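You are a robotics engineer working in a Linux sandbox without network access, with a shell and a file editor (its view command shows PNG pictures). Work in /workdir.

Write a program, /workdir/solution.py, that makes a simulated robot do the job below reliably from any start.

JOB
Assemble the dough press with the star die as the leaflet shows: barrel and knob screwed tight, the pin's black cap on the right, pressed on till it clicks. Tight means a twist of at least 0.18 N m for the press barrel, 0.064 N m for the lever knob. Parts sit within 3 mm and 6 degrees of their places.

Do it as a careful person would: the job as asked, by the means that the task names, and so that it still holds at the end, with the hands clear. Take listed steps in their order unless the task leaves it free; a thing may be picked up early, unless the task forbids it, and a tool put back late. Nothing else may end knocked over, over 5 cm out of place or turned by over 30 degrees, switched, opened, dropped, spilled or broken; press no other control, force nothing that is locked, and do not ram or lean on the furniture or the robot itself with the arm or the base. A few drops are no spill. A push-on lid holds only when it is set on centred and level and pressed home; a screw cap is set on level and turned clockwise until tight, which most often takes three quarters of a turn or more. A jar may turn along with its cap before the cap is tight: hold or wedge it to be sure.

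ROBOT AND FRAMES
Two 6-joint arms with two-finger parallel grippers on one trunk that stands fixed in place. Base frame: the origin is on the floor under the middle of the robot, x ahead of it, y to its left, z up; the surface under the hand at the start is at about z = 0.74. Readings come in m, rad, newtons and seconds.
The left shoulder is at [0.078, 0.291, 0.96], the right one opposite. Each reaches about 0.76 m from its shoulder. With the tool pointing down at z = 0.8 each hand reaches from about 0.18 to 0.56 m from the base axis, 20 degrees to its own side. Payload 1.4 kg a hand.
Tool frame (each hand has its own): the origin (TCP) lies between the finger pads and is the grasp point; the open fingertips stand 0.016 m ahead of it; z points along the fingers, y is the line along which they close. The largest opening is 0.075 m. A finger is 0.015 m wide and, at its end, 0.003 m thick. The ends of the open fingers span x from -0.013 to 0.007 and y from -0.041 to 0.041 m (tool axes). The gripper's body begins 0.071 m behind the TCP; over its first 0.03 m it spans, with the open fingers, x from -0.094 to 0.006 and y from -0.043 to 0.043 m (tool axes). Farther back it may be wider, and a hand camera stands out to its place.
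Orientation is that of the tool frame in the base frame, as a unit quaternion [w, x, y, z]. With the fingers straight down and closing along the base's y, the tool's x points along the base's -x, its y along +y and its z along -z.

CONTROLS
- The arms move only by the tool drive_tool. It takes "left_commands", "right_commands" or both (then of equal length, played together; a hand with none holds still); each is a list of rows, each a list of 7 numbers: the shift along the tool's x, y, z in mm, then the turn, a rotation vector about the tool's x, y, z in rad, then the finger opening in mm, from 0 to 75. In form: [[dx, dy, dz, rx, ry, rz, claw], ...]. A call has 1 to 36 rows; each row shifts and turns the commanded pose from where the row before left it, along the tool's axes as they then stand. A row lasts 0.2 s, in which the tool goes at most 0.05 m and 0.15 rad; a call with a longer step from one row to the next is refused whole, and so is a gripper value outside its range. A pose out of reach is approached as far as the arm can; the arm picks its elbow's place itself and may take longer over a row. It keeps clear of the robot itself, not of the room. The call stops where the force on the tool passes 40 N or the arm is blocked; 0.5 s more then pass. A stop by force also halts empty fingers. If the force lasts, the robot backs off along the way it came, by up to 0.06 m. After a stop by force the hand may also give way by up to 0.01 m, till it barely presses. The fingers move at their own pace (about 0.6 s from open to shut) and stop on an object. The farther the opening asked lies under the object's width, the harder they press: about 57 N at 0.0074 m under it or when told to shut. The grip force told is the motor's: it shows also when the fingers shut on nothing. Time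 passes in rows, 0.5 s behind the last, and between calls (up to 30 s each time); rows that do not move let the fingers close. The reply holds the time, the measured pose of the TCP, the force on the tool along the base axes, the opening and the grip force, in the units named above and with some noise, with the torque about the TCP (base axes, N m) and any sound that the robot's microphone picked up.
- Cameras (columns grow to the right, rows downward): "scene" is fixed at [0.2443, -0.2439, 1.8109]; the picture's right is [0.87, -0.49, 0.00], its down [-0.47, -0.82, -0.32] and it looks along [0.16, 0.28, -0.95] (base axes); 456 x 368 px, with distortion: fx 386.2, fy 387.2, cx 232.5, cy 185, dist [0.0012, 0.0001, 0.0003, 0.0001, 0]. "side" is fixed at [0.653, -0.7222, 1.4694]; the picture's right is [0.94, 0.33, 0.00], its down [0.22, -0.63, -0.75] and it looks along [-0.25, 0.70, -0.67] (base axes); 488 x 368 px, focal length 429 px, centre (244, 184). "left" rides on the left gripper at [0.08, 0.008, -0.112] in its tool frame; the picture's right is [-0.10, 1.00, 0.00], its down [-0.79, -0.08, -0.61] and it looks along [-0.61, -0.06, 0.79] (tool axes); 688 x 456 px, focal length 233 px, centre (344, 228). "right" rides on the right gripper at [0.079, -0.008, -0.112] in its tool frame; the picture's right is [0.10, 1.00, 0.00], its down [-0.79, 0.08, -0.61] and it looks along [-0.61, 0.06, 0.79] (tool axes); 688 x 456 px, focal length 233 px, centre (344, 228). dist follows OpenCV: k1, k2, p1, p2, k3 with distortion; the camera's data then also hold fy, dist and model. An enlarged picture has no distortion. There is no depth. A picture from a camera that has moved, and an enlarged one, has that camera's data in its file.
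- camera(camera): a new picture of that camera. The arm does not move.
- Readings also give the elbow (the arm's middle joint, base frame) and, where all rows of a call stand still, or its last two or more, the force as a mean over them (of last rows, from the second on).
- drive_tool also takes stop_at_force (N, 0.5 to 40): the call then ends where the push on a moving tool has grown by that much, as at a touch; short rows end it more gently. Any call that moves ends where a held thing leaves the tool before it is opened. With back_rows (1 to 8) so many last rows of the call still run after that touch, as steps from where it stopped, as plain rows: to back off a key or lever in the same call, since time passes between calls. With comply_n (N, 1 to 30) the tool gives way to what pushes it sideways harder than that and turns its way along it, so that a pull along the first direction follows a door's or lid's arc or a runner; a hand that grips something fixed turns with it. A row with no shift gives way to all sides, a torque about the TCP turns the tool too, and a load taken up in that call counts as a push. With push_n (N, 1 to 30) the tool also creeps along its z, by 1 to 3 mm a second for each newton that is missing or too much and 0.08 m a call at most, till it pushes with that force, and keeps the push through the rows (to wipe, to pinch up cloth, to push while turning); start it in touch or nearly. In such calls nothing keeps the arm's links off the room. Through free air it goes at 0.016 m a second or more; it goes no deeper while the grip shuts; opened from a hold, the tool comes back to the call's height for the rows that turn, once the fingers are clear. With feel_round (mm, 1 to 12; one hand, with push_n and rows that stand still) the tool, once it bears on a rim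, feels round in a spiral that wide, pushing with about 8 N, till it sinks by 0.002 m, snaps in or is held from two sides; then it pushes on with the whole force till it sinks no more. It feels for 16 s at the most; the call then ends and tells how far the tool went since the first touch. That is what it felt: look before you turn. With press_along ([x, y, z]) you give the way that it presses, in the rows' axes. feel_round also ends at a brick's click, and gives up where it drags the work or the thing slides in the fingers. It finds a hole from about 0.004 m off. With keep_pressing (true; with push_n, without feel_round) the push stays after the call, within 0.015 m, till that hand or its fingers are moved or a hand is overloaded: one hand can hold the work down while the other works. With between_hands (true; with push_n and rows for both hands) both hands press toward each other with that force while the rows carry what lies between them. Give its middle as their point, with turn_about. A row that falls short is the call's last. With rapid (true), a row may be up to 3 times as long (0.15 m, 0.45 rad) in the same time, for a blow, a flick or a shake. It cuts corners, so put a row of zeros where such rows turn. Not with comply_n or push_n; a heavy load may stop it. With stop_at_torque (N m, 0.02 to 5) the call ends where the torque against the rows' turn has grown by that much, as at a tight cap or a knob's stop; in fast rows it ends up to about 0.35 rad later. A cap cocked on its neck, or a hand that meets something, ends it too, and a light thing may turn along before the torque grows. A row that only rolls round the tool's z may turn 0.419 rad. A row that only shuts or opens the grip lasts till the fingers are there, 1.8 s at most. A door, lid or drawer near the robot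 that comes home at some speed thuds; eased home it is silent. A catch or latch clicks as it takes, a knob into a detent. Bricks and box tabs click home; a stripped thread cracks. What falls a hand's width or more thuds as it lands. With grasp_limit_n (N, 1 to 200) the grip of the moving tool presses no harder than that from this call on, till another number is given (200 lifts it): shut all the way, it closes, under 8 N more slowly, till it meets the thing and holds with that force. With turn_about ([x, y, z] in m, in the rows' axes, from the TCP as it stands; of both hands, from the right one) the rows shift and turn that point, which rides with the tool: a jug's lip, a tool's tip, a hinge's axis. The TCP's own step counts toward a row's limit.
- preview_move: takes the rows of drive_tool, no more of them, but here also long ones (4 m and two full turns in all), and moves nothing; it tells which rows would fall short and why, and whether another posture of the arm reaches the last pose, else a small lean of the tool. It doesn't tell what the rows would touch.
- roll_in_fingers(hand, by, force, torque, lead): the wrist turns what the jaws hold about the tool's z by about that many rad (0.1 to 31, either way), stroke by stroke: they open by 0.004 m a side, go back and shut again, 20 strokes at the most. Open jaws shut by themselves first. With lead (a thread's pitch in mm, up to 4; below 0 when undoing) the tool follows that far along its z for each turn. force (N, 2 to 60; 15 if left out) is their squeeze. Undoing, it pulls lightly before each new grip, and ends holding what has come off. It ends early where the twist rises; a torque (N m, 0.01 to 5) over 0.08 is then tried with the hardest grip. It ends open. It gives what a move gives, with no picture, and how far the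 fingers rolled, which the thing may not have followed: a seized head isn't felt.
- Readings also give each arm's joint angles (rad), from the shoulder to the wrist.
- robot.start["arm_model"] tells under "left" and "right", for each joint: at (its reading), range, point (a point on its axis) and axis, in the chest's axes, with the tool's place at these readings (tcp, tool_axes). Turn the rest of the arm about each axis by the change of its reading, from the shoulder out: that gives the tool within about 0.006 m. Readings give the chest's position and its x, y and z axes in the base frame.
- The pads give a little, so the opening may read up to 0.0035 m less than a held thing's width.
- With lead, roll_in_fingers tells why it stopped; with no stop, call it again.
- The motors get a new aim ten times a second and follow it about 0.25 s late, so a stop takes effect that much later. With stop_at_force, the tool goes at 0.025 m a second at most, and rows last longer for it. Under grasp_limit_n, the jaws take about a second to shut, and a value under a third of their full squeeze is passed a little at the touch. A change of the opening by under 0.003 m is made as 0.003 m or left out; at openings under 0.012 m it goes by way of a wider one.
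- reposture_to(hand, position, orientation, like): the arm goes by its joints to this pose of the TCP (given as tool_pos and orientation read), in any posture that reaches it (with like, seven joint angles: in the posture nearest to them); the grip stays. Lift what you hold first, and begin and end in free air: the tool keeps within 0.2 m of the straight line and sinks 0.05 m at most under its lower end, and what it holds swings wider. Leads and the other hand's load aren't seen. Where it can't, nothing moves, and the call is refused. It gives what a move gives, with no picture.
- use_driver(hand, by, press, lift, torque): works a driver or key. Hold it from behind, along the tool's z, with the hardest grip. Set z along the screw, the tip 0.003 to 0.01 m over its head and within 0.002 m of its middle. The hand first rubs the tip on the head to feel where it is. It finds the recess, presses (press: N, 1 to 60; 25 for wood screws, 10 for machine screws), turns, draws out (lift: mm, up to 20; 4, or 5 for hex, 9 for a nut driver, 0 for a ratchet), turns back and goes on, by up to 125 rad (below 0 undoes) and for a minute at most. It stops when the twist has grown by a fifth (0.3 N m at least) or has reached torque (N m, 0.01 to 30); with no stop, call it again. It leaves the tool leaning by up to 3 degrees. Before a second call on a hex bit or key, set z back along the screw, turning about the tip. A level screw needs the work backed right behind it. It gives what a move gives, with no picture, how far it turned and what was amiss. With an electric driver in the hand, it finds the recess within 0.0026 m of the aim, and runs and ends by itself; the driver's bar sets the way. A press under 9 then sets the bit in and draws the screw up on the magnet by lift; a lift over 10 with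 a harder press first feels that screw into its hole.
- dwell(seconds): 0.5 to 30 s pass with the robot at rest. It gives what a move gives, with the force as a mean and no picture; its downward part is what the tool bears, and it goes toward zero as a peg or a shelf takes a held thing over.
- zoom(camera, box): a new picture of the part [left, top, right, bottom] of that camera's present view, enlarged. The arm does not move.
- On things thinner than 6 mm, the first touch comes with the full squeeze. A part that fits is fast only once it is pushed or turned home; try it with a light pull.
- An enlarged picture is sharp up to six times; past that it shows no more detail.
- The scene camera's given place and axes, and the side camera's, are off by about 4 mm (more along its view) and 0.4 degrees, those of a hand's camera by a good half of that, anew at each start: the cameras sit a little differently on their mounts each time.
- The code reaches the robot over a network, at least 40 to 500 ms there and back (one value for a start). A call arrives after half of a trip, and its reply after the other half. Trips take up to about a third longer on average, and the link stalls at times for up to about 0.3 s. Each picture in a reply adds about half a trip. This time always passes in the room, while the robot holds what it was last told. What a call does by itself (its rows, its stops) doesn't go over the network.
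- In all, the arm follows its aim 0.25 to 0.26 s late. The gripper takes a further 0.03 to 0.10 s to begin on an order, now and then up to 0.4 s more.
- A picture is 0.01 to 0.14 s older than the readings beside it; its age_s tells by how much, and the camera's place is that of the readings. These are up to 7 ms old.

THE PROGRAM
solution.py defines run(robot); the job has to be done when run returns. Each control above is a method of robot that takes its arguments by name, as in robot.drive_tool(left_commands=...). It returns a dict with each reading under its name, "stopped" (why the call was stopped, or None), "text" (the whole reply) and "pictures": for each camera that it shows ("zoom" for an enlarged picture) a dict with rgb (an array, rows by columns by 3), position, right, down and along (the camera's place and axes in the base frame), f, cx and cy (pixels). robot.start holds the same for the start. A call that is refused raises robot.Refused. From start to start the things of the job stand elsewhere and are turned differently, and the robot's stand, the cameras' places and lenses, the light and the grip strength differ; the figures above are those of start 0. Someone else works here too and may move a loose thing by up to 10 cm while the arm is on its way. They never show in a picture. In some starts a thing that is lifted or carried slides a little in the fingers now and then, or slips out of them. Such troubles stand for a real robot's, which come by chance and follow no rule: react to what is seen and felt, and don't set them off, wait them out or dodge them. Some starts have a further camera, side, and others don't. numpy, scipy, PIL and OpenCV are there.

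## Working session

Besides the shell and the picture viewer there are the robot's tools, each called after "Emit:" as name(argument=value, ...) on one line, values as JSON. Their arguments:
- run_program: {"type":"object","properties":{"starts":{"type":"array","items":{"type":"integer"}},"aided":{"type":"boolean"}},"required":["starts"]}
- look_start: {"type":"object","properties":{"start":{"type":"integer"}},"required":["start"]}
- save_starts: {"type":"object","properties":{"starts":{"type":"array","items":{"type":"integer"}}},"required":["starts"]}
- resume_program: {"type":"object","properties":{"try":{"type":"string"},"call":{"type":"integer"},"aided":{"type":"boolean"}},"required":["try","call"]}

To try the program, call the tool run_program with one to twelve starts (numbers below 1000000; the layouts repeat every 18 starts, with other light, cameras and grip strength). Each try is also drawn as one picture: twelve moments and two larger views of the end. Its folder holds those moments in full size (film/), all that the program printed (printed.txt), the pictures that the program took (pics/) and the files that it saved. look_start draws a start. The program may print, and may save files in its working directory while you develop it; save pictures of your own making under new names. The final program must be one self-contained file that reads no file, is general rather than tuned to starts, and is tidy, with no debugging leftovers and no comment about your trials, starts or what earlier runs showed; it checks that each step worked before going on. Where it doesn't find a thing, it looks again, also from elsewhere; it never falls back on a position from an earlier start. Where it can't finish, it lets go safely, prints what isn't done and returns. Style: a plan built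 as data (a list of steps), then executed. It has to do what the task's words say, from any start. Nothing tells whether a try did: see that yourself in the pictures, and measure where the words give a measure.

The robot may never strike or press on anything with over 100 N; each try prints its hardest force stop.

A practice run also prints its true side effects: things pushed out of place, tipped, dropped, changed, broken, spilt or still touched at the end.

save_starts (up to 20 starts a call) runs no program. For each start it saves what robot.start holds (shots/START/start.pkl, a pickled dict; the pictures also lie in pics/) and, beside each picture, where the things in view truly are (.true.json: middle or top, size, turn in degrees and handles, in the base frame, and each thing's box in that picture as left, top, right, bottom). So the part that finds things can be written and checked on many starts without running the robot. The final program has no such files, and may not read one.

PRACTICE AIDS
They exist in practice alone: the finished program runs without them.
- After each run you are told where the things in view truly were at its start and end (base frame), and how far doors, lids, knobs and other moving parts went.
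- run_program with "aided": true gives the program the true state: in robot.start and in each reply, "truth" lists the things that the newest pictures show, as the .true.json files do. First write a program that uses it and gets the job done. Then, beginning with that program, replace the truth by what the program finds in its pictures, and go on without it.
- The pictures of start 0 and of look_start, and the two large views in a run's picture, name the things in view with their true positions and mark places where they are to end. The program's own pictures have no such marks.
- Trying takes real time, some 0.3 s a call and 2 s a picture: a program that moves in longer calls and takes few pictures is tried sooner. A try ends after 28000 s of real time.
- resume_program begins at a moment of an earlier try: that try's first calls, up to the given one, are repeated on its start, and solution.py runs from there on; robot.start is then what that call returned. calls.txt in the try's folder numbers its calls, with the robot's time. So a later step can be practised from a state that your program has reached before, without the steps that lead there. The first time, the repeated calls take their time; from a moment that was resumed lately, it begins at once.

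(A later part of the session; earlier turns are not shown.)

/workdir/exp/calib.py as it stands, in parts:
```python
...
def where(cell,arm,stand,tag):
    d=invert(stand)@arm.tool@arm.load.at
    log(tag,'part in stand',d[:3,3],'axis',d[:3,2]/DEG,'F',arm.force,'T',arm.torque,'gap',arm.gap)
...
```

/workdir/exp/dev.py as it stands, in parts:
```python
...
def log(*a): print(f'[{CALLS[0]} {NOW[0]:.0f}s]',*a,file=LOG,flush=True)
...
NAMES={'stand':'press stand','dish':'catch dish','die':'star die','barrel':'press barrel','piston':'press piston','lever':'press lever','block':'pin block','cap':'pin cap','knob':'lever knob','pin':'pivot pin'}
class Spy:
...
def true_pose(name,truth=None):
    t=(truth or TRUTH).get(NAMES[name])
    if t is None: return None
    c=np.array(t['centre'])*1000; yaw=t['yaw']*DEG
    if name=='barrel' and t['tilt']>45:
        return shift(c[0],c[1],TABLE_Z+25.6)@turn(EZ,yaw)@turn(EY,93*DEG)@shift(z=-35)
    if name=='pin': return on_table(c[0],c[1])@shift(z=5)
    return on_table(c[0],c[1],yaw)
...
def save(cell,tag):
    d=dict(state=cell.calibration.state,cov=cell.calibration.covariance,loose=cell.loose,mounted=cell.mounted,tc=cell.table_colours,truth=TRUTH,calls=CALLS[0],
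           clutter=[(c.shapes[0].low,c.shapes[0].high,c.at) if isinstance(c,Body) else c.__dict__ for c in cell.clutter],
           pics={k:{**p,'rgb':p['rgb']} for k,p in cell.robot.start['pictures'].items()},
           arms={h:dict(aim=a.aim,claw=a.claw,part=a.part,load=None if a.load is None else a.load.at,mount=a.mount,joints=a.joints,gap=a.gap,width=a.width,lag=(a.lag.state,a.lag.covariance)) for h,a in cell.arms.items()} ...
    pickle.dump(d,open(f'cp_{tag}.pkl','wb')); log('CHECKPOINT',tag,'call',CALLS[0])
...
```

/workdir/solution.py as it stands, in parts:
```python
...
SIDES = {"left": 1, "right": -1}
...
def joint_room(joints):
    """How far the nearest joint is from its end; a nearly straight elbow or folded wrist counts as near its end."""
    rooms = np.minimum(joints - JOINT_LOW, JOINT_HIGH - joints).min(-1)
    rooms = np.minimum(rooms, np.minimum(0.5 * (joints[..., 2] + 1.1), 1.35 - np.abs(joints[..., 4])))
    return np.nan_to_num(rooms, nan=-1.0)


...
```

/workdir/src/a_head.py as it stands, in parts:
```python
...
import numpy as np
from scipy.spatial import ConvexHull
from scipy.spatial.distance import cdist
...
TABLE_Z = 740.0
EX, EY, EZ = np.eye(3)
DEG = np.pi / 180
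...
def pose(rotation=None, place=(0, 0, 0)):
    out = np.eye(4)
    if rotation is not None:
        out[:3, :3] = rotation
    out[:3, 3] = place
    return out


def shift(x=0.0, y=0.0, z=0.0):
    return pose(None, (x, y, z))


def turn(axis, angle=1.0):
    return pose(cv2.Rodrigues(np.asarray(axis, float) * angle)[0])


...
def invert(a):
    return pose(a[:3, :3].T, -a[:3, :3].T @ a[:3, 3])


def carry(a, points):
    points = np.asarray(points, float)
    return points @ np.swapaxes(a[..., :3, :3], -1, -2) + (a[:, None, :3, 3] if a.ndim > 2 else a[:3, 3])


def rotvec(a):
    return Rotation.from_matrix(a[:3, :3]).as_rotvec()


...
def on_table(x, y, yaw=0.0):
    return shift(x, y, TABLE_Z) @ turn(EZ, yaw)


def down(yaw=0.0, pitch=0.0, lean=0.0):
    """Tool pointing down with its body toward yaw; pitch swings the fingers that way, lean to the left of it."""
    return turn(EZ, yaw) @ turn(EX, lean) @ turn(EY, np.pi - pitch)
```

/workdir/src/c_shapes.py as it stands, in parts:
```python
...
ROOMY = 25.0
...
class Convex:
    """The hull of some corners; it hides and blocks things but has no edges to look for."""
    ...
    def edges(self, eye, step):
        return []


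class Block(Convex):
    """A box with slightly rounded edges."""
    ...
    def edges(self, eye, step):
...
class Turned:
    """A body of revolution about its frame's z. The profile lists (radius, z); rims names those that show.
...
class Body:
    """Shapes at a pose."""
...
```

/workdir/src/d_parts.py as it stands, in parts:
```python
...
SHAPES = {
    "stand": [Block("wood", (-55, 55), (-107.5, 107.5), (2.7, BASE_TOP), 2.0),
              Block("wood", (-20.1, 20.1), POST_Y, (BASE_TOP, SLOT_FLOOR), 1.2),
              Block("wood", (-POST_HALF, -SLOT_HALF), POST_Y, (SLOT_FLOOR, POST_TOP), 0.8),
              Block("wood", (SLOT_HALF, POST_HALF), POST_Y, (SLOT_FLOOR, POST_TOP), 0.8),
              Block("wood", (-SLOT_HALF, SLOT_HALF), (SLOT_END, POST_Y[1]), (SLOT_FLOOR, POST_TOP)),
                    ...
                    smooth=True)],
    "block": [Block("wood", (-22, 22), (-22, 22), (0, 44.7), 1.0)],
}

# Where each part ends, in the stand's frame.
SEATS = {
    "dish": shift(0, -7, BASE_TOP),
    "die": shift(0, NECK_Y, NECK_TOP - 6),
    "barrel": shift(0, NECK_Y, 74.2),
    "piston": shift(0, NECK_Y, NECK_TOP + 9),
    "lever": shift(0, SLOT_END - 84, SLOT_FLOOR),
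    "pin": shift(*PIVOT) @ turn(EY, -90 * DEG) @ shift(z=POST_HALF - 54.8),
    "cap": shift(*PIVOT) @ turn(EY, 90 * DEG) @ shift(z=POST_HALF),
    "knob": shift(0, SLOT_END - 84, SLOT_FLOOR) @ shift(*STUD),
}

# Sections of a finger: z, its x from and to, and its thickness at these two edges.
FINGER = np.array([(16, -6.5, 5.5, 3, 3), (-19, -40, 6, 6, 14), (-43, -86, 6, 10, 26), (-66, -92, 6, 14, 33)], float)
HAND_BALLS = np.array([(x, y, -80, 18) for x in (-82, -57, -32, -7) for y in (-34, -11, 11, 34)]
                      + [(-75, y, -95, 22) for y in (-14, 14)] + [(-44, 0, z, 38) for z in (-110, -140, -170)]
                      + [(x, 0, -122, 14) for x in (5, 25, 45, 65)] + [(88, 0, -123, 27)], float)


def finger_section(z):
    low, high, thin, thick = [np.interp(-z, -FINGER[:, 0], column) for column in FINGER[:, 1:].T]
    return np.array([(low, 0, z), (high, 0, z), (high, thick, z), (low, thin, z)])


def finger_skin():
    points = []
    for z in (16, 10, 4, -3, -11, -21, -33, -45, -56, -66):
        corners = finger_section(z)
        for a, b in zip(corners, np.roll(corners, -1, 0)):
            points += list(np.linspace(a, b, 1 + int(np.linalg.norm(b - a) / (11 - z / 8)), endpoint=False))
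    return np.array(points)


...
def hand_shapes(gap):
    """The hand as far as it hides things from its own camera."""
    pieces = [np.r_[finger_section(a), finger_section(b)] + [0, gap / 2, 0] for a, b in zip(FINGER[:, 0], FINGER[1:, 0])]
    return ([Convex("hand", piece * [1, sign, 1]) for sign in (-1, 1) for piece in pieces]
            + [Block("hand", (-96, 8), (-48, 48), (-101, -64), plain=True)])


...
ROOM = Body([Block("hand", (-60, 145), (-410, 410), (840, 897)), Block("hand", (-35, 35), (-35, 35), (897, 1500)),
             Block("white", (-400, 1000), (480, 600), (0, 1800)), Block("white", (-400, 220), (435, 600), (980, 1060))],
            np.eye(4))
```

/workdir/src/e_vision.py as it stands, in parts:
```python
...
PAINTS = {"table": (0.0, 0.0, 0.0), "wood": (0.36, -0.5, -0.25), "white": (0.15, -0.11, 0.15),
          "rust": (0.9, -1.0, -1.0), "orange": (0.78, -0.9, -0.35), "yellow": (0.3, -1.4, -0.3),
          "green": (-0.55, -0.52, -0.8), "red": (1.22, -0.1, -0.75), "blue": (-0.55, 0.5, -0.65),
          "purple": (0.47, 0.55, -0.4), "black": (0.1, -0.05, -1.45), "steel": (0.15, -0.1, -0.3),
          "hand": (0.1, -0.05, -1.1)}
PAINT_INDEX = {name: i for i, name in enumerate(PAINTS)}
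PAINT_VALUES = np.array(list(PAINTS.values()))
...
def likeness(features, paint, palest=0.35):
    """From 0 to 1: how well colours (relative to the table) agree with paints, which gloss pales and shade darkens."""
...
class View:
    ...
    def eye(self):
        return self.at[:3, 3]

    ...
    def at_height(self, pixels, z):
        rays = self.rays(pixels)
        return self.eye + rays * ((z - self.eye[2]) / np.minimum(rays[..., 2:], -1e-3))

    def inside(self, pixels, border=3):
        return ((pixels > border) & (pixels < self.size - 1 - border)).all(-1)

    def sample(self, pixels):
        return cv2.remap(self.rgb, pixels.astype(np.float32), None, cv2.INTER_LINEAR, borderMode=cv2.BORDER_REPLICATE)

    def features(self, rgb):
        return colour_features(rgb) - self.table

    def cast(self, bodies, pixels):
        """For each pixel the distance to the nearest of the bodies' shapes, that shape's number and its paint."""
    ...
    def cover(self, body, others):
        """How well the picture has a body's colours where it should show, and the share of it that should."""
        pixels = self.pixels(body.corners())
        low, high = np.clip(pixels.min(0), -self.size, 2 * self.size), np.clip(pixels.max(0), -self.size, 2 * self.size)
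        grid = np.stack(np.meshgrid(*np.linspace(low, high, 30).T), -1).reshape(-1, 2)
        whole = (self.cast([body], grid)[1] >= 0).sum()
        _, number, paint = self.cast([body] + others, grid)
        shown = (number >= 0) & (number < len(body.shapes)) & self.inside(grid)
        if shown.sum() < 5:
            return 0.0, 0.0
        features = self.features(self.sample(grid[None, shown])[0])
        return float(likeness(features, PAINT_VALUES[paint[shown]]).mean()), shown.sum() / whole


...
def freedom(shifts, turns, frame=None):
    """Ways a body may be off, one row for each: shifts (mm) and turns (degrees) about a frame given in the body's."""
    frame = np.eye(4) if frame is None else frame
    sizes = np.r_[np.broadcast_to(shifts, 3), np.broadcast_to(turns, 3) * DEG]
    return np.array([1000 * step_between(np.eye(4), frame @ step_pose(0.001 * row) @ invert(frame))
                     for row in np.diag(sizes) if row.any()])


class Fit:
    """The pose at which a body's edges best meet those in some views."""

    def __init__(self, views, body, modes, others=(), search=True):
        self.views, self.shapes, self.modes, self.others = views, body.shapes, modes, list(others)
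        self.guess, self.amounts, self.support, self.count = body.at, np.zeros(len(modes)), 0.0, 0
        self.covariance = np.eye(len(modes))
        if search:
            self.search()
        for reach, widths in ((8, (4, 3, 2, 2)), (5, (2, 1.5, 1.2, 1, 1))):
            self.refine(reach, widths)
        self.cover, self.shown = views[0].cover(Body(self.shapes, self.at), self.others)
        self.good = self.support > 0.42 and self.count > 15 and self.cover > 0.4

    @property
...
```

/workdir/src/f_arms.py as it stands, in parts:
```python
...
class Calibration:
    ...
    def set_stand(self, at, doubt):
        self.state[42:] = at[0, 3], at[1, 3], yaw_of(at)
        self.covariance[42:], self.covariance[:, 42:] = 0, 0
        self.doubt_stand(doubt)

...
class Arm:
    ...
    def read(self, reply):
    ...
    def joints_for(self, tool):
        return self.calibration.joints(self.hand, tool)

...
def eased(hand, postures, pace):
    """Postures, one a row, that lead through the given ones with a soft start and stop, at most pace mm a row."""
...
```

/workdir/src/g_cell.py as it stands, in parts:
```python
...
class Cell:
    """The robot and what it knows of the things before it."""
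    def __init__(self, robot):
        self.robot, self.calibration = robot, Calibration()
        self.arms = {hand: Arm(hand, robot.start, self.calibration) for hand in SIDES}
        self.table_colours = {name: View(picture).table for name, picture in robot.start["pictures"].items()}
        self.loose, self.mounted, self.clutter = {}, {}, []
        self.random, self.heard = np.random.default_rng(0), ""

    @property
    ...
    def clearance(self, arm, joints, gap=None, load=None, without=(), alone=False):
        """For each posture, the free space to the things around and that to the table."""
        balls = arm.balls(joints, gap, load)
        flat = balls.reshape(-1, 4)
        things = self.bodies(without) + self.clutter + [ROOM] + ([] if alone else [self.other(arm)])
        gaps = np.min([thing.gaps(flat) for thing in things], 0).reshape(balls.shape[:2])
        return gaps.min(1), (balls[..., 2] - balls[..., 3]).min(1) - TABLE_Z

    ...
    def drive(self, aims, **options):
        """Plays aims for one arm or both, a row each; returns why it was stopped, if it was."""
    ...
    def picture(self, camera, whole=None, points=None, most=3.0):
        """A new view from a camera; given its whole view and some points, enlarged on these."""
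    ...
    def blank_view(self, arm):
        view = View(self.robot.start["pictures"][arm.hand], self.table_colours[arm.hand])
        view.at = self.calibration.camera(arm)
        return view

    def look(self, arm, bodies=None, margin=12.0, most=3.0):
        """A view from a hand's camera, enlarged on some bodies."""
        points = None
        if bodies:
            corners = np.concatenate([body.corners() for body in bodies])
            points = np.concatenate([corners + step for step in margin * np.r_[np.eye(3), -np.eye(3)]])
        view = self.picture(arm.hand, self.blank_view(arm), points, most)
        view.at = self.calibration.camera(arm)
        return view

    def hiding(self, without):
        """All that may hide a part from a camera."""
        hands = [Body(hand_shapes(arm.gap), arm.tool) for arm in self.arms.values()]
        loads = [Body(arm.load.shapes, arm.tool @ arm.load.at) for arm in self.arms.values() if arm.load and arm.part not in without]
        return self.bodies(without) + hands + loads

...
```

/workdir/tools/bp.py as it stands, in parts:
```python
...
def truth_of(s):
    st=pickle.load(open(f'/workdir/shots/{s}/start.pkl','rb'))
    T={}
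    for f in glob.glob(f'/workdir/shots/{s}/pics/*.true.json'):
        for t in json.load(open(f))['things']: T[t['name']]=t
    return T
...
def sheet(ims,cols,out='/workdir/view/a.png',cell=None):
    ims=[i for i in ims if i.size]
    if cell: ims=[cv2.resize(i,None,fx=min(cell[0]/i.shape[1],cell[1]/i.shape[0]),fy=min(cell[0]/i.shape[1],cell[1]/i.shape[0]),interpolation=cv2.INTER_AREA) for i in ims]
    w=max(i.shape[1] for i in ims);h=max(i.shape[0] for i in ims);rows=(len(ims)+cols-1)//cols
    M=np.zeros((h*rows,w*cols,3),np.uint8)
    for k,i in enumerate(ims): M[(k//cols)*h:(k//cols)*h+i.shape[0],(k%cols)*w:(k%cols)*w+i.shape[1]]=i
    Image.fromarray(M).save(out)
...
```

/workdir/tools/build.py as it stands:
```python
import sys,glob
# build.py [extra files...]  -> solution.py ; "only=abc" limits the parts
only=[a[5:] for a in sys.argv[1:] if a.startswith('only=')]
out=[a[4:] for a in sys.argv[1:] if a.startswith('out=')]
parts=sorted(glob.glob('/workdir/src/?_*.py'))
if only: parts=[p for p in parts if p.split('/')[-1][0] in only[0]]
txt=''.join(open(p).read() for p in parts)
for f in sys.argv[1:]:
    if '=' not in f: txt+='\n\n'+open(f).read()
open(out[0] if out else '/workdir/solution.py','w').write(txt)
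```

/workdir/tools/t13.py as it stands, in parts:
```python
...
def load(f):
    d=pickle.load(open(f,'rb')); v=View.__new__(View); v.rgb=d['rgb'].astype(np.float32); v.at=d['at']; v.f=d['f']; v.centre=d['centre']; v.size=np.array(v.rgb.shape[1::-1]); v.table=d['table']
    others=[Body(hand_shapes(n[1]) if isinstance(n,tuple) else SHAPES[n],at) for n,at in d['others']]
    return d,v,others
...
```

```bash
cd /workdir; git mv 2>/dev/null; mv src/j_steps.py src/k_steps.py; mv src/i_handle.py src/j_handle.py; mv src/h_grips.py src/i_grips.py
python3 - <<'E'
p='src/d_parts.py'; s=open(p).read()
s=s.replace('''    "block": [Block("wood", (-22, 22), (-22, 22), (0, 44.7), 1.0)],
}
''','''    "block": [Block("wood", (-22, 22), (-22, 22), (0, 44.7), 1.0)],
}
SHAPES["noodle die"] = [Turned("purple", SHAPES["die"][0].profile, rims=(3, 4, 5))]


def lying(height, middle, tilt=90):
    return shift(z=height) @ turn(EY, tilt * DEG) @ shift(z=-middle)


def upside_down(height):
    return shift(z=height) @ turn(EX, np.pi)


# The ways in which each thing can rest on a level surface, with its middle over the origin; the usual ones first.
UPRIGHT, IN_BLOCK = np.eye(4), shift(z=5)
RESTS = {
    "stand": [UPRIGHT],
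    "dish": [UPRIGHT],
    "die": [UPRIGHT],
    "barrel": [UPRIGHT, lying(25.5, 35, 93)],
    "piston": [UPRIGHT],
    "lever": [UPRIGHT],
    "pin": [IN_BLOCK],
    "cap": [UPRIGHT],
    "knob": [UPRIGHT],
    "block": [UPRIGHT],
    "noodle die": [UPRIGHT],
}


def is_round(name, at):
    """Whether a thing at this pose looks the same from all sides."""
    return isinstance(SHAPES[name][0], Turned) and abs(at[2, 2]) > 0.99

''')
open(p,'w').write(s)
p='src/e_vision.py'; s=open(p).read()
s=s.replace('''np.linspace(low, high, 30).T''','''np.linspace(low, high, 44).T''')
s=s.replace('''        features = self.features(self.sample(grid[None, shown])[0])
        return float(likeness(features, PAINT_VALUES[paint[shown]]).mean()), shown.sum() / whole
''','''        paint = paint[shown]
        likes = likeness(self.features(self.sample(grid[None, shown])[0]), PAINT_VALUES[paint])
        return float(np.average(likes, weights=(np.bincount(paint)[paint] + 3.0) ** -0.8)), shown.sum() / whole
''')
open(p,'w').write(s)
E
cat > src/h_survey.py <<'E'


# ---------------------------------------------------------------- finding things

GRID = np.stack(np.meshgrid(np.arange(150.0, 901, 5), np.arange(-480.0, 481, 5), [TABLE_Z], indexing="ij"), -1)[:, :, 0]


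def disc(radius):
    return cv2.getStructuringElement(cv2.MORPH_ELLIPSE, (2 * radius + 1,) * 2)


class Backdrop:
    """The boards that lean back behind the work: for each y of the grid, the x at which they meet the table."""

    def __init__(self):
        self.foot = np.full(GRID.shape[1], GRID[-1, 0, 0])

    def beyond(self, points):
        return points[..., 0] - np.interp(points[..., 1], GRID[0, :, 1], self.foot)

    def gaps(self, balls):
        return np.minimum(0.82 * (0.7 * (balls[:, 2] - TABLE_Z) - self.beyond(balls)) - balls[:, 3], ROOMY)


class Scan:
    """A whole view from one camera, in which things are sought."""

    def __init__(self, cell, arm=None):
        self.cell, self.arm = cell, arm
        self.view = cell.look(arm) if arm else cell.picture("scene")
        self.features = self.view.features(cv2.GaussianBlur(self.view.rgb, (0, 0), 0.6))
        self.open = np.ones(self.features.shape[:2], np.uint8)
        for hider in (other for other in cell.arms.values() if other is not arm):
            balls = hider.balls(hider.joints, load=hider.load)[0]
            depths = (balls[:, :3] - self.view.eye) @ self.view.at[:3, 2]
            for pixel, radius, depth in zip(self.view.pixels(balls[:, :3]), balls[:, 3], depths):
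                if depth > 60:
                    cv2.circle(self.open, tuple(pixel.astype(int).tolist()), int(self.view.f[0] * (radius + 10) / depth), 0, -1)
        if arm:
            self.open[self.covered([Body(hand_shapes(arm.gap), arm.tool)], 4)] = 0

    def covered(self, bodies, margin, paints=PAINTS):
        """The pixels that those shapes of some bodies cover which have one of these paints."""
        mask = np.zeros_like(self.open)
        for body, shape in ((body, shape) for body in bodies for shape in body.shapes if shape.paint in paints):
            points = carry(body.at, shape.balls()[:, :3] if isinstance(shape, Turned) else shape.corners)
            cv2.fillConvexPoly(mask, cv2.convexHull(self.view.pixels(points).clip(-3000, 3000).round().astype(np.int32)), 1)
        return cv2.dilate(mask, disc(margin)) > 0

    def like(self, paint):
        return likeness(self.features, PAINT_VALUES[PAINT_INDEX[paint]], 0.55).astype(np.float32)

    def from_above(self, image):
        return cv2.remap(image.astype(np.float32), self.view.pixels(GRID).astype(np.float32), None, cv2.INTER_LINEAR) > 0.5

    def table_top(self):
        """The cells of the grid that show bare table, and those that lie within its edges."""
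        tint = (self.features[..., 1] - self.features[..., 0] + 0.14) / 0.1
        bare = self.from_above((tint > 0) * (np.abs(self.features[..., :2]).max(-1) < 0.22) * self.open)
        points = np.argwhere(cv2.erode(bare.astype(np.uint8), disc(3)))[:, ::-1]
        within = np.zeros(bare.shape, np.uint8)
        if len(points):
            cv2.fillConvexPoly(within, cv2.convexHull(points.astype(np.int32)), 1)
        return bare, within > 0

    def map_backdrop(self):
        shown = self.from_above(self.open * ~self.covered(self.cell.bodies(), 2))
        pale = self.from_above(self.like("white")) & ~self.table_top()[0] & shown & (GRID[..., 0] > 560)
        board = cv2.morphologyEx(cv2.morphologyEx(pale.astype(np.uint8), cv2.MORPH_OPEN, disc(1)), cv2.MORPH_CLOSE, disc(2))
        count, labels, stats, _ = cv2.connectedComponentsWithStats(board)
        board = (stats[labels, cv2.CC_STAT_AREA] > 500) & (labels > 0)
        foot = np.where(board, GRID[..., 0], GRID[-1, 0, 0]).min(0)
        self.cell.backdrop.foot = minimum_filter1d(median_filter(foot, 15), 17) - 3

    def map_clutter(self):
        """Takes whatever else stands on the table for a prism as high as the parts are."""
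        cell, (bare, within) = self.cell, self.table_top()
        shown = self.from_above(self.open * ~self.covered(cell.bodies(), 3))
        cell.occupied = np.where(shown, within & ~bare & (cell.backdrop.beyond(GRID) < -10), cell.occupied)
        solid = cv2.morphologyEx(cell.occupied.astype(np.uint8), cv2.MORPH_OPEN, disc(3))
        count, labels = cv2.connectedComponents(solid)
        outlines = [GRID[cv2.dilate((labels == label).astype(np.uint8), disc(1)) > 0] for label in range(1, count)]
        cell.clutter = [Body([Convex("white", np.r_[points, points + 66 * EZ])], np.eye(4))
                        for points in (points[ConvexHull(points[:, :2]).vertices] for points in outlines)]

    def patches(self, name, like):
        """The pixels in the middle of the likeliest patches of a thing's paint."""
        size = np.ptp(SHAPES[name][-1 if name == "pin" else 0].corners, axis=0)[:2].prod() ** 0.5
        blur = max(0.3 * size * self.view.f[0] / (self.view.eye[2] - TABLE_Z), 1.0)
        heap = cv2.GaussianBlur(like, (0, 0), blur) - 0.7 * cv2.GaussianBlur(like, (0, 0), 2.5 * blur)
        peaks = np.argwhere((heap == cv2.dilate(heap, disc(int(2 * blur)))) & (heap > max(0.06, 0.3 * heap.max())))
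        return peaks[np.argsort(-heap[tuple(peaks.T)])[:4], ::-1]

    def match(self, body, paint, like, others):
        """Slides a body over the table to where its paint best covers a patch; returns how well, and the pose."""
        pixels = self.view.pixels(body.corners())
        middle, step = (pixels.min(0) + pixels.max(0)) / 2, max(np.ptp(pixels, axis=0).max() / 30, 0.7)
        grid = middle + step * np.stack(np.meshgrid(*[np.arange(-32, 33)] * 2), -1)
        _, number, paints = self.view.cast([body] + others, grid[14:-14, 14:-14].reshape(-1, 2))
        mask = ((number >= 0) & (number < len(body.shapes)) & (paints == PAINT_INDEX[paint])).reshape(37, 37).astype(np.float32)
        patch = cv2.remap(like, grid.astype(np.float32), None, cv2.INTER_LINEAR)
        merits = cv2.matchTemplate(patch, 1.8 * mask - 0.8 * cv2.dilate(mask, disc(3)), cv2.TM_CCORR) / max(mask.sum(), 20)
        best = np.array(np.unravel_index(merits.argmax(), merits.shape))[::-1] - 14
        a, b = self.view.at_height([middle, middle + step * best], body.corners()[:, 2].mean())
        return merits.max(), shift(*b - a) @ body.at

    def guesses(self, name):
        """Poses that a thing may have, the likeliest first."""
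        cell, paint = self.cell, SHAPES[name][-1 if name == "pin" else 0].paint
        others = cell.bodies([name])
        alike = [other for other, value in PAINTS.items() if likeness(np.array(value), PAINT_VALUES[PAINT_INDEX[paint]]) > 0.2]
        like = self.like(paint) * self.open * ~self.covered(others, 1, alike)
        places = self.view.at_height(np.stack(np.meshgrid(*map(np.arange, self.view.size)), -1), TABLE_Z + 15)
        like *= (places[..., 0] > 160) & (np.abs(places[..., 1]) < 500) & (cell.backdrop.beyond(places) < 5)
        found = []
        for pixel, rest in itertools.product(self.patches(name, like), RESTS[name]):
            corners = carry(rest, SHAPES[name][-1 if name == "pin" else 0].corners)
            place = self.view.at_height(pixel, TABLE_Z + corners[:, 2].mean())
            yaws = [0] if is_round(name, rest) else np.arange(0, 90 if name == "block" else 360, 15) * DEG
            tried = [self.match(Body(SHAPES[name], on_table(*place[:2], yaw) @ rest), paint, like, others) for yaw in yaws]
            merits = np.array([merit for merit, _ in tried])
            found += [tried[i] for i in np.flatnonzero(merits == maximum_filter1d(merits, 7, mode="wrap"))]
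        least = max([0.2] + [0.6 * merit for merit, _ in found])
        return [at for merit, at in sorted(found, key=lambda pair: -pair[0])[:6] if merit > least]

    def locate(self, name):
        """The pose of a thing, made out in enlarged views of its likeliest places, or None."""
        cell, best, view = self.cell, None, None
        for at in self.guesses(name):
            body = Body(SHAPES[name], at)
            if view is None or not view.inside(view.pixels(body.corners())).all():
                view = cell.look(self.arm, [body], 25) if self.arm else cell.picture("scene", self.view, around([body], 25), 5.0)
            fit = Fit([view], body, on_its_support(body, 4.0, 6.0), cell.hiding([name]))
            if fit.good and fit.cover > 0.55 and fit.support > 0.5 and (best is None or fit.merit > best.merit):
                best = fit
        return best and best.at

    def is_gone(self, body, name):
        middle = self.view.pixels(body.corners().mean(0))
        if not self.view.inside(middle) or not self.open[self.covered([body], 0)].all():
            return False
        cover, shown = self.view.cover(body, self.cell.bodies([name]))
        return shown > 0.5 and cover < 0.4
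E
python3 - <<'E'
p='/workdir/src/a_head.py'; s=open(p).read()
s=s.replace("from scipy.spatial import ConvexHull","from scipy.ndimage import maximum_filter1d, median_filter, minimum_filter1d\nfrom scipy.spatial import ConvexHull")
open(p,'w').write(s)
p='/workdir/src/e_vision.py'; s=open(p).read()
s=s.replace('''class Fit:''','''def on_its_support(body, shifts, turns):
    """The freedom of a body that stays on the level surface under it."""
    return freedom((shifts, shifts, 0), (0, 0, turns), invert(body.at) @ shift(*body.corners().mean(0)))


def around(bodies, margin):
    corners = np.concatenate([body.corners() for body in bodies])
    return np.concatenate([corners + step for step in margin * np.r_[np.eye(3), -np.eye(3)]])


class Fit:''')
s=s.replace('''        self.good = self.support > 0.42 and self.count > 15 and self.cover > 0.4
''','''        self.good, self.merit = self.support > 0.42 and self.count > 15 and self.cover > 0.4, self.support * self.cover
''')
open(p,'w').write(s)
p='/workdir/src/g_cell.py'; s=open(p).read()
s=s.replace('''        points = None
        if bodies:
            corners = np.concatenate([body.corners() for body in bodies])
            points = np.concatenate([corners + step for step in margin * np.r_[np.eye(3), -np.eye(3)]])
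        view = self.picture(arm.hand, self.blank_view(arm), points, most)
''','''        view = self.picture(arm.hand, self.blank_view(arm), bodies and around(bodies, margin), most)
''')
s=s.replace('''        self.loose, self.mounted, self.clutter = {}, {}, []
''','''        self.loose, self.mounted, self.clutter = {}, {}, []
        self.backdrop, self.occupied = Backdrop(), np.zeros(GRID.shape[:2], bool)
''')
s=s.replace("things = self.bodies(without) + self.clutter + [ROOM]","things = self.bodies(without) + self.clutter + [self.backdrop, ROOM]")
open(p,'w').write(s)
E
cd tools; cat > t15.py <<'E'
from bp import *
import sys,os,time
os.chdir('/tmp'); exec(open('/workdir/exp/dev.py').read()); QUIET[0]=True
class R:
    def camera(s,camera): return {'pictures':s.start['pictures']}
    def zoom(s,camera,box):
        p=dict(s.start['pictures'][camera]); l,t,r,b=box; k=p['rgb'].shape[1]/(r-l)
        p['rgb']=cv2.resize(p['rgb'][t:b,l:r],None,fx=k,fy=k,interpolation=cv2.INTER_CUBIC); p['f']*=k; p['fy']=p.get('fy',p['f']/k)*k; p['cx']=(p['cx']-l)*k; p['cy']=(p['cy']-t)*k
        return {'pictures':{'zoom':p}}
ims=[]
for s in map(int,sys.argv[1:]):
    r=R(); r.start=pickle.load(open(f'/workdir/shots/{s}/start.pkl','rb')); TRUTH.clear(); TRUTH.update(truth_of(s)); cell=Cell(r); t=time.time()
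    sc=Scan(cell); at=sc.locate('stand'); o=[]
    def err(n,at):
        if at is None: return f'{n} NONE'
        tp=true_pose(n) if n in NAMES else None
        if tp is None: return f'{n} ok'
        d=at[:2,3]-tp[:2,3]; a=0 if is_round(n,at) or n=='block' else np.linalg.norm(rotvec(invert(at)@tp))/DEG
        return f'{n} {d[0]:.0f},{d[1]:.0f}'+(f'/{a:.0f}' if a else '')
    o.append(err('stand',at))
    if at is not None: cell.calibration.set_stand(at,1)
    sc.map_backdrop()
    for n in ('pin','block','dish','die','barrel','piston','lever','cap','knob','noodle die'):
        at=sc.locate(n); o.append(err(n,at))
        if at is not None: cell.loose[n]=at
    sc.map_backdrop(); sc.map_clutter(); print(s,' | '.join(o),f'{time.time()-t:.1f}s',flush=True)
    im=sc.view.rgb.copy(); im[sc.open==0]*=0.6; im=im.astype(np.uint8)
    for b in cell.bodies()+cell.clutter:
        for sh in b.shapes: cv2.polylines(im,[cv2.convexHull(sc.view.pixels(carry(b.at,sh.corners)).astype(np.int32))],True,(255,0,0) if b in cell.clutter else (0,255,0),1)
    cv2.polylines(im,[sc.view.pixels(np.c_[cell.backdrop.foot,GRID[0,:,1:]]).astype(np.int32)],False,(255,0,255),1)
    ims.append(im)
sheet(ims,3,out=f'/workdir/view/s{sys.argv[1]}.png')
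E
(python3 t15.py 0 1 2 3 4 5 6 7 8 > /tmp/a.txt 2>&1 &  python3 t15.py 9 10 11 12 13 14 15 16 17 > /tmp/b.txt 2>&1; wait); cat /tmp/a.txt /tmp/b.txt
```

```text
0 stand 5,3/0 | pin NONE | block 5,3 | dish NONE | die 4,3 | barrel NONE | piston 5,3 | lever NONE | cap NONE | knob NONE | noodle die ok 2.3s
1 stand 6,-3/1 | pin NONE | block 7,-3 | dish NONE | die 6,-5 | barrel 7,-4/0 | piston 5,-4 | lever 36,-15/180 | cap NONE | knob 6,-5 | noodle die NONE 2.8s
2 stand -2,4/1 | pin NONE | block -1,3 | dish NONE | die -0,3 | barrel -2,3/0 | piston NONE | lever -1,2/0 | cap NONE | knob -1,4 | noodle die ok 3.0s
3 stand 5,-2/0 | pin NONE | block 6,-2 | dish NONE | die 7,-3 | barrel 5,-2/0 | piston 5,-2 | lever 36,-19/180 | cap NONE | knob 5,-2 | noodle die ok 2.6s
4 stand NONE | pin NONE | block NONE | dish NONE | die ok | barrel ok | piston NONE | lever NONE | cap NONE | knob NONE | noodle die NONE 3.7s
5 stand 1,-5/1 | pin NONE | block NONE | dish NONE | die 2,-4 | barrel NONE | piston NONE | lever NONE | cap NONE | knob 1,-5 | noodle die ok 2.6s
6 stand -3,5/0 | pin NONE | block -3,5 | dish NONE | die -3,4 | barrel -1,5/1 | piston -3,3 | lever -3,6/0 | cap NONE | knob -2,3 | noodle die NONE 3.1s
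7 stand 14,-3/0 | pin NONE | block 15,-4 | dish NONE | die 14,-3 | barrel 14,-3 | piston 13,-4 | lever NONE | cap NONE | knob 13,-3 | noodle die NONE 2.6s
8 stand -9,-8/0 | pin NONE | block NONE | dish NONE | die -7,-9 | barrel NONE | piston NONE | lever NONE | cap -8,-9 | knob -9,-7 | noodle die NONE 2.4s
9 stand -3,-5/0 | pin NONE | block -2,-6 | dish NONE | die -3,-4 | barrel -3,-5/1 | piston NONE | lever -2,-5/0 | cap NONE | knob -2,-4 | noodle die ok 3.3s
10 stand 14,-5/1 | pin NONE | block 14,-4 | dish NONE | die 13,-5 | barrel 14,-5/0 | piston 14,-6 | lever NONE | cap NONE | knob 12,-5 | noodle die ok 2.0s
11 stand 6,-6/1 | pin NONE | block 6,-5 | dish NONE | die 6,-6 | barrel 6,-5/0 | piston 7,-7 | lever NONE | cap 6,-6 | knob 6,-7 | noodle die NONE 2.4s
12 stand 2,0/0 | pin NONE | block ok | dish NONE | die 4,-1 | barrel 4,0/0 | piston 3,-0 | lever NONE | cap 4,-2 | knob 3,-1 | noodle die NONE 2.4s
13 stand ok | pin NONE | block ok | dish NONE | die ok | barrel NONE | piston ok | lever ok | cap NONE | knob ok | noodle die NONE 3.2s
14 stand ok | pin NONE | block NONE | dish NONE | die ok | barrel ok | piston ok | lever ok | cap ok | knob ok | noodle die ok 3.6s
15 stand 8,-12/1 | pin NONE | block 8,-13 | dish NONE | die 10,-13 | barrel 8,-13/1 | piston NONE | lever NONE | cap NONE | knob 8,-13 | noodle die ok 2.7s
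16 stand 8,6/0 | pin NONE | block NONE | dish NONE | die 8,5 | barrel 8,6/1 | piston 8,4 | lever NONE | cap NONE | knob 8,5 | noodle die NONE 3.3s
17 stand NONE | pin NONE | block 5,5 | dish NONE | die 9,4 | barrel 8,5/1 | piston NONE | lever 5,6/0 | cap NONE | knob 8,6 | noodle die ok 3.4s
```

```bash
cd /workdir; cat > exp/e12.py <<'E'
def run(robot):
    robot=Spy(robot); cell=Cell(robot); cell.calibration.set_stand(on_table(900,0),1)
    aims={}
    for arm in cell.arms.values():
        s=SIDES[arm.hand]; goal=arm.joints_for(shift(112,180*s,1010)@down(-66*DEG*s,0)); log(goal,joint_room(goal))
        aims[arm]=eased(arm.hand,np.array([arm.joints,goal]),38)
    cell.drive(aims); log([(a.aim-a.joints) for a in cell.arms.values()])
    whole=robot.camera(camera='scene')['pictures']['scene']; H,W=whole['rgb'].shape[:2]; big=np.zeros((H*5,W*5,3),np.uint8)
    for i in range(5):
        for j in range(5):
            l,t=min(91*i,W-92),min(74*j,H-74); p=robot.zoom(camera='scene',box=[l,t,l+92,t+74])['pictures']['zoom']
            k=5*whole['f']/p['f']; M=np.array([[k,0,5*whole['cx']-.5-k*(p['cx']-.5)],[0,k*whole['fy']/whole['f'],5*whole['cy']-.5-k*whole['fy']/whole['f']*(p['cy']-.5)]])
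            w=cv2.warpAffine(p['rgb'],M,(W*5,H*5),borderMode=cv2.BORDER_REPLICATE); big[5*t:5*t+370,5*l:5*l+470]=w[5*t:5*t+370,5*l:5*l+470]
    Image.fromarray(big).save('big.png'); pickle.dump(dict(start=robot.start,whole=whole,joints={h:a.joints for h,a in cell.arms.items()},truth=TRUTH),open('scan.pkl','wb'))
E
sed -i 's/        if d\[.clutter.\]//' exp/dev.py; python3 tools/build.py exp/dev.py exp/e12.py
```

```text
(no output)
```

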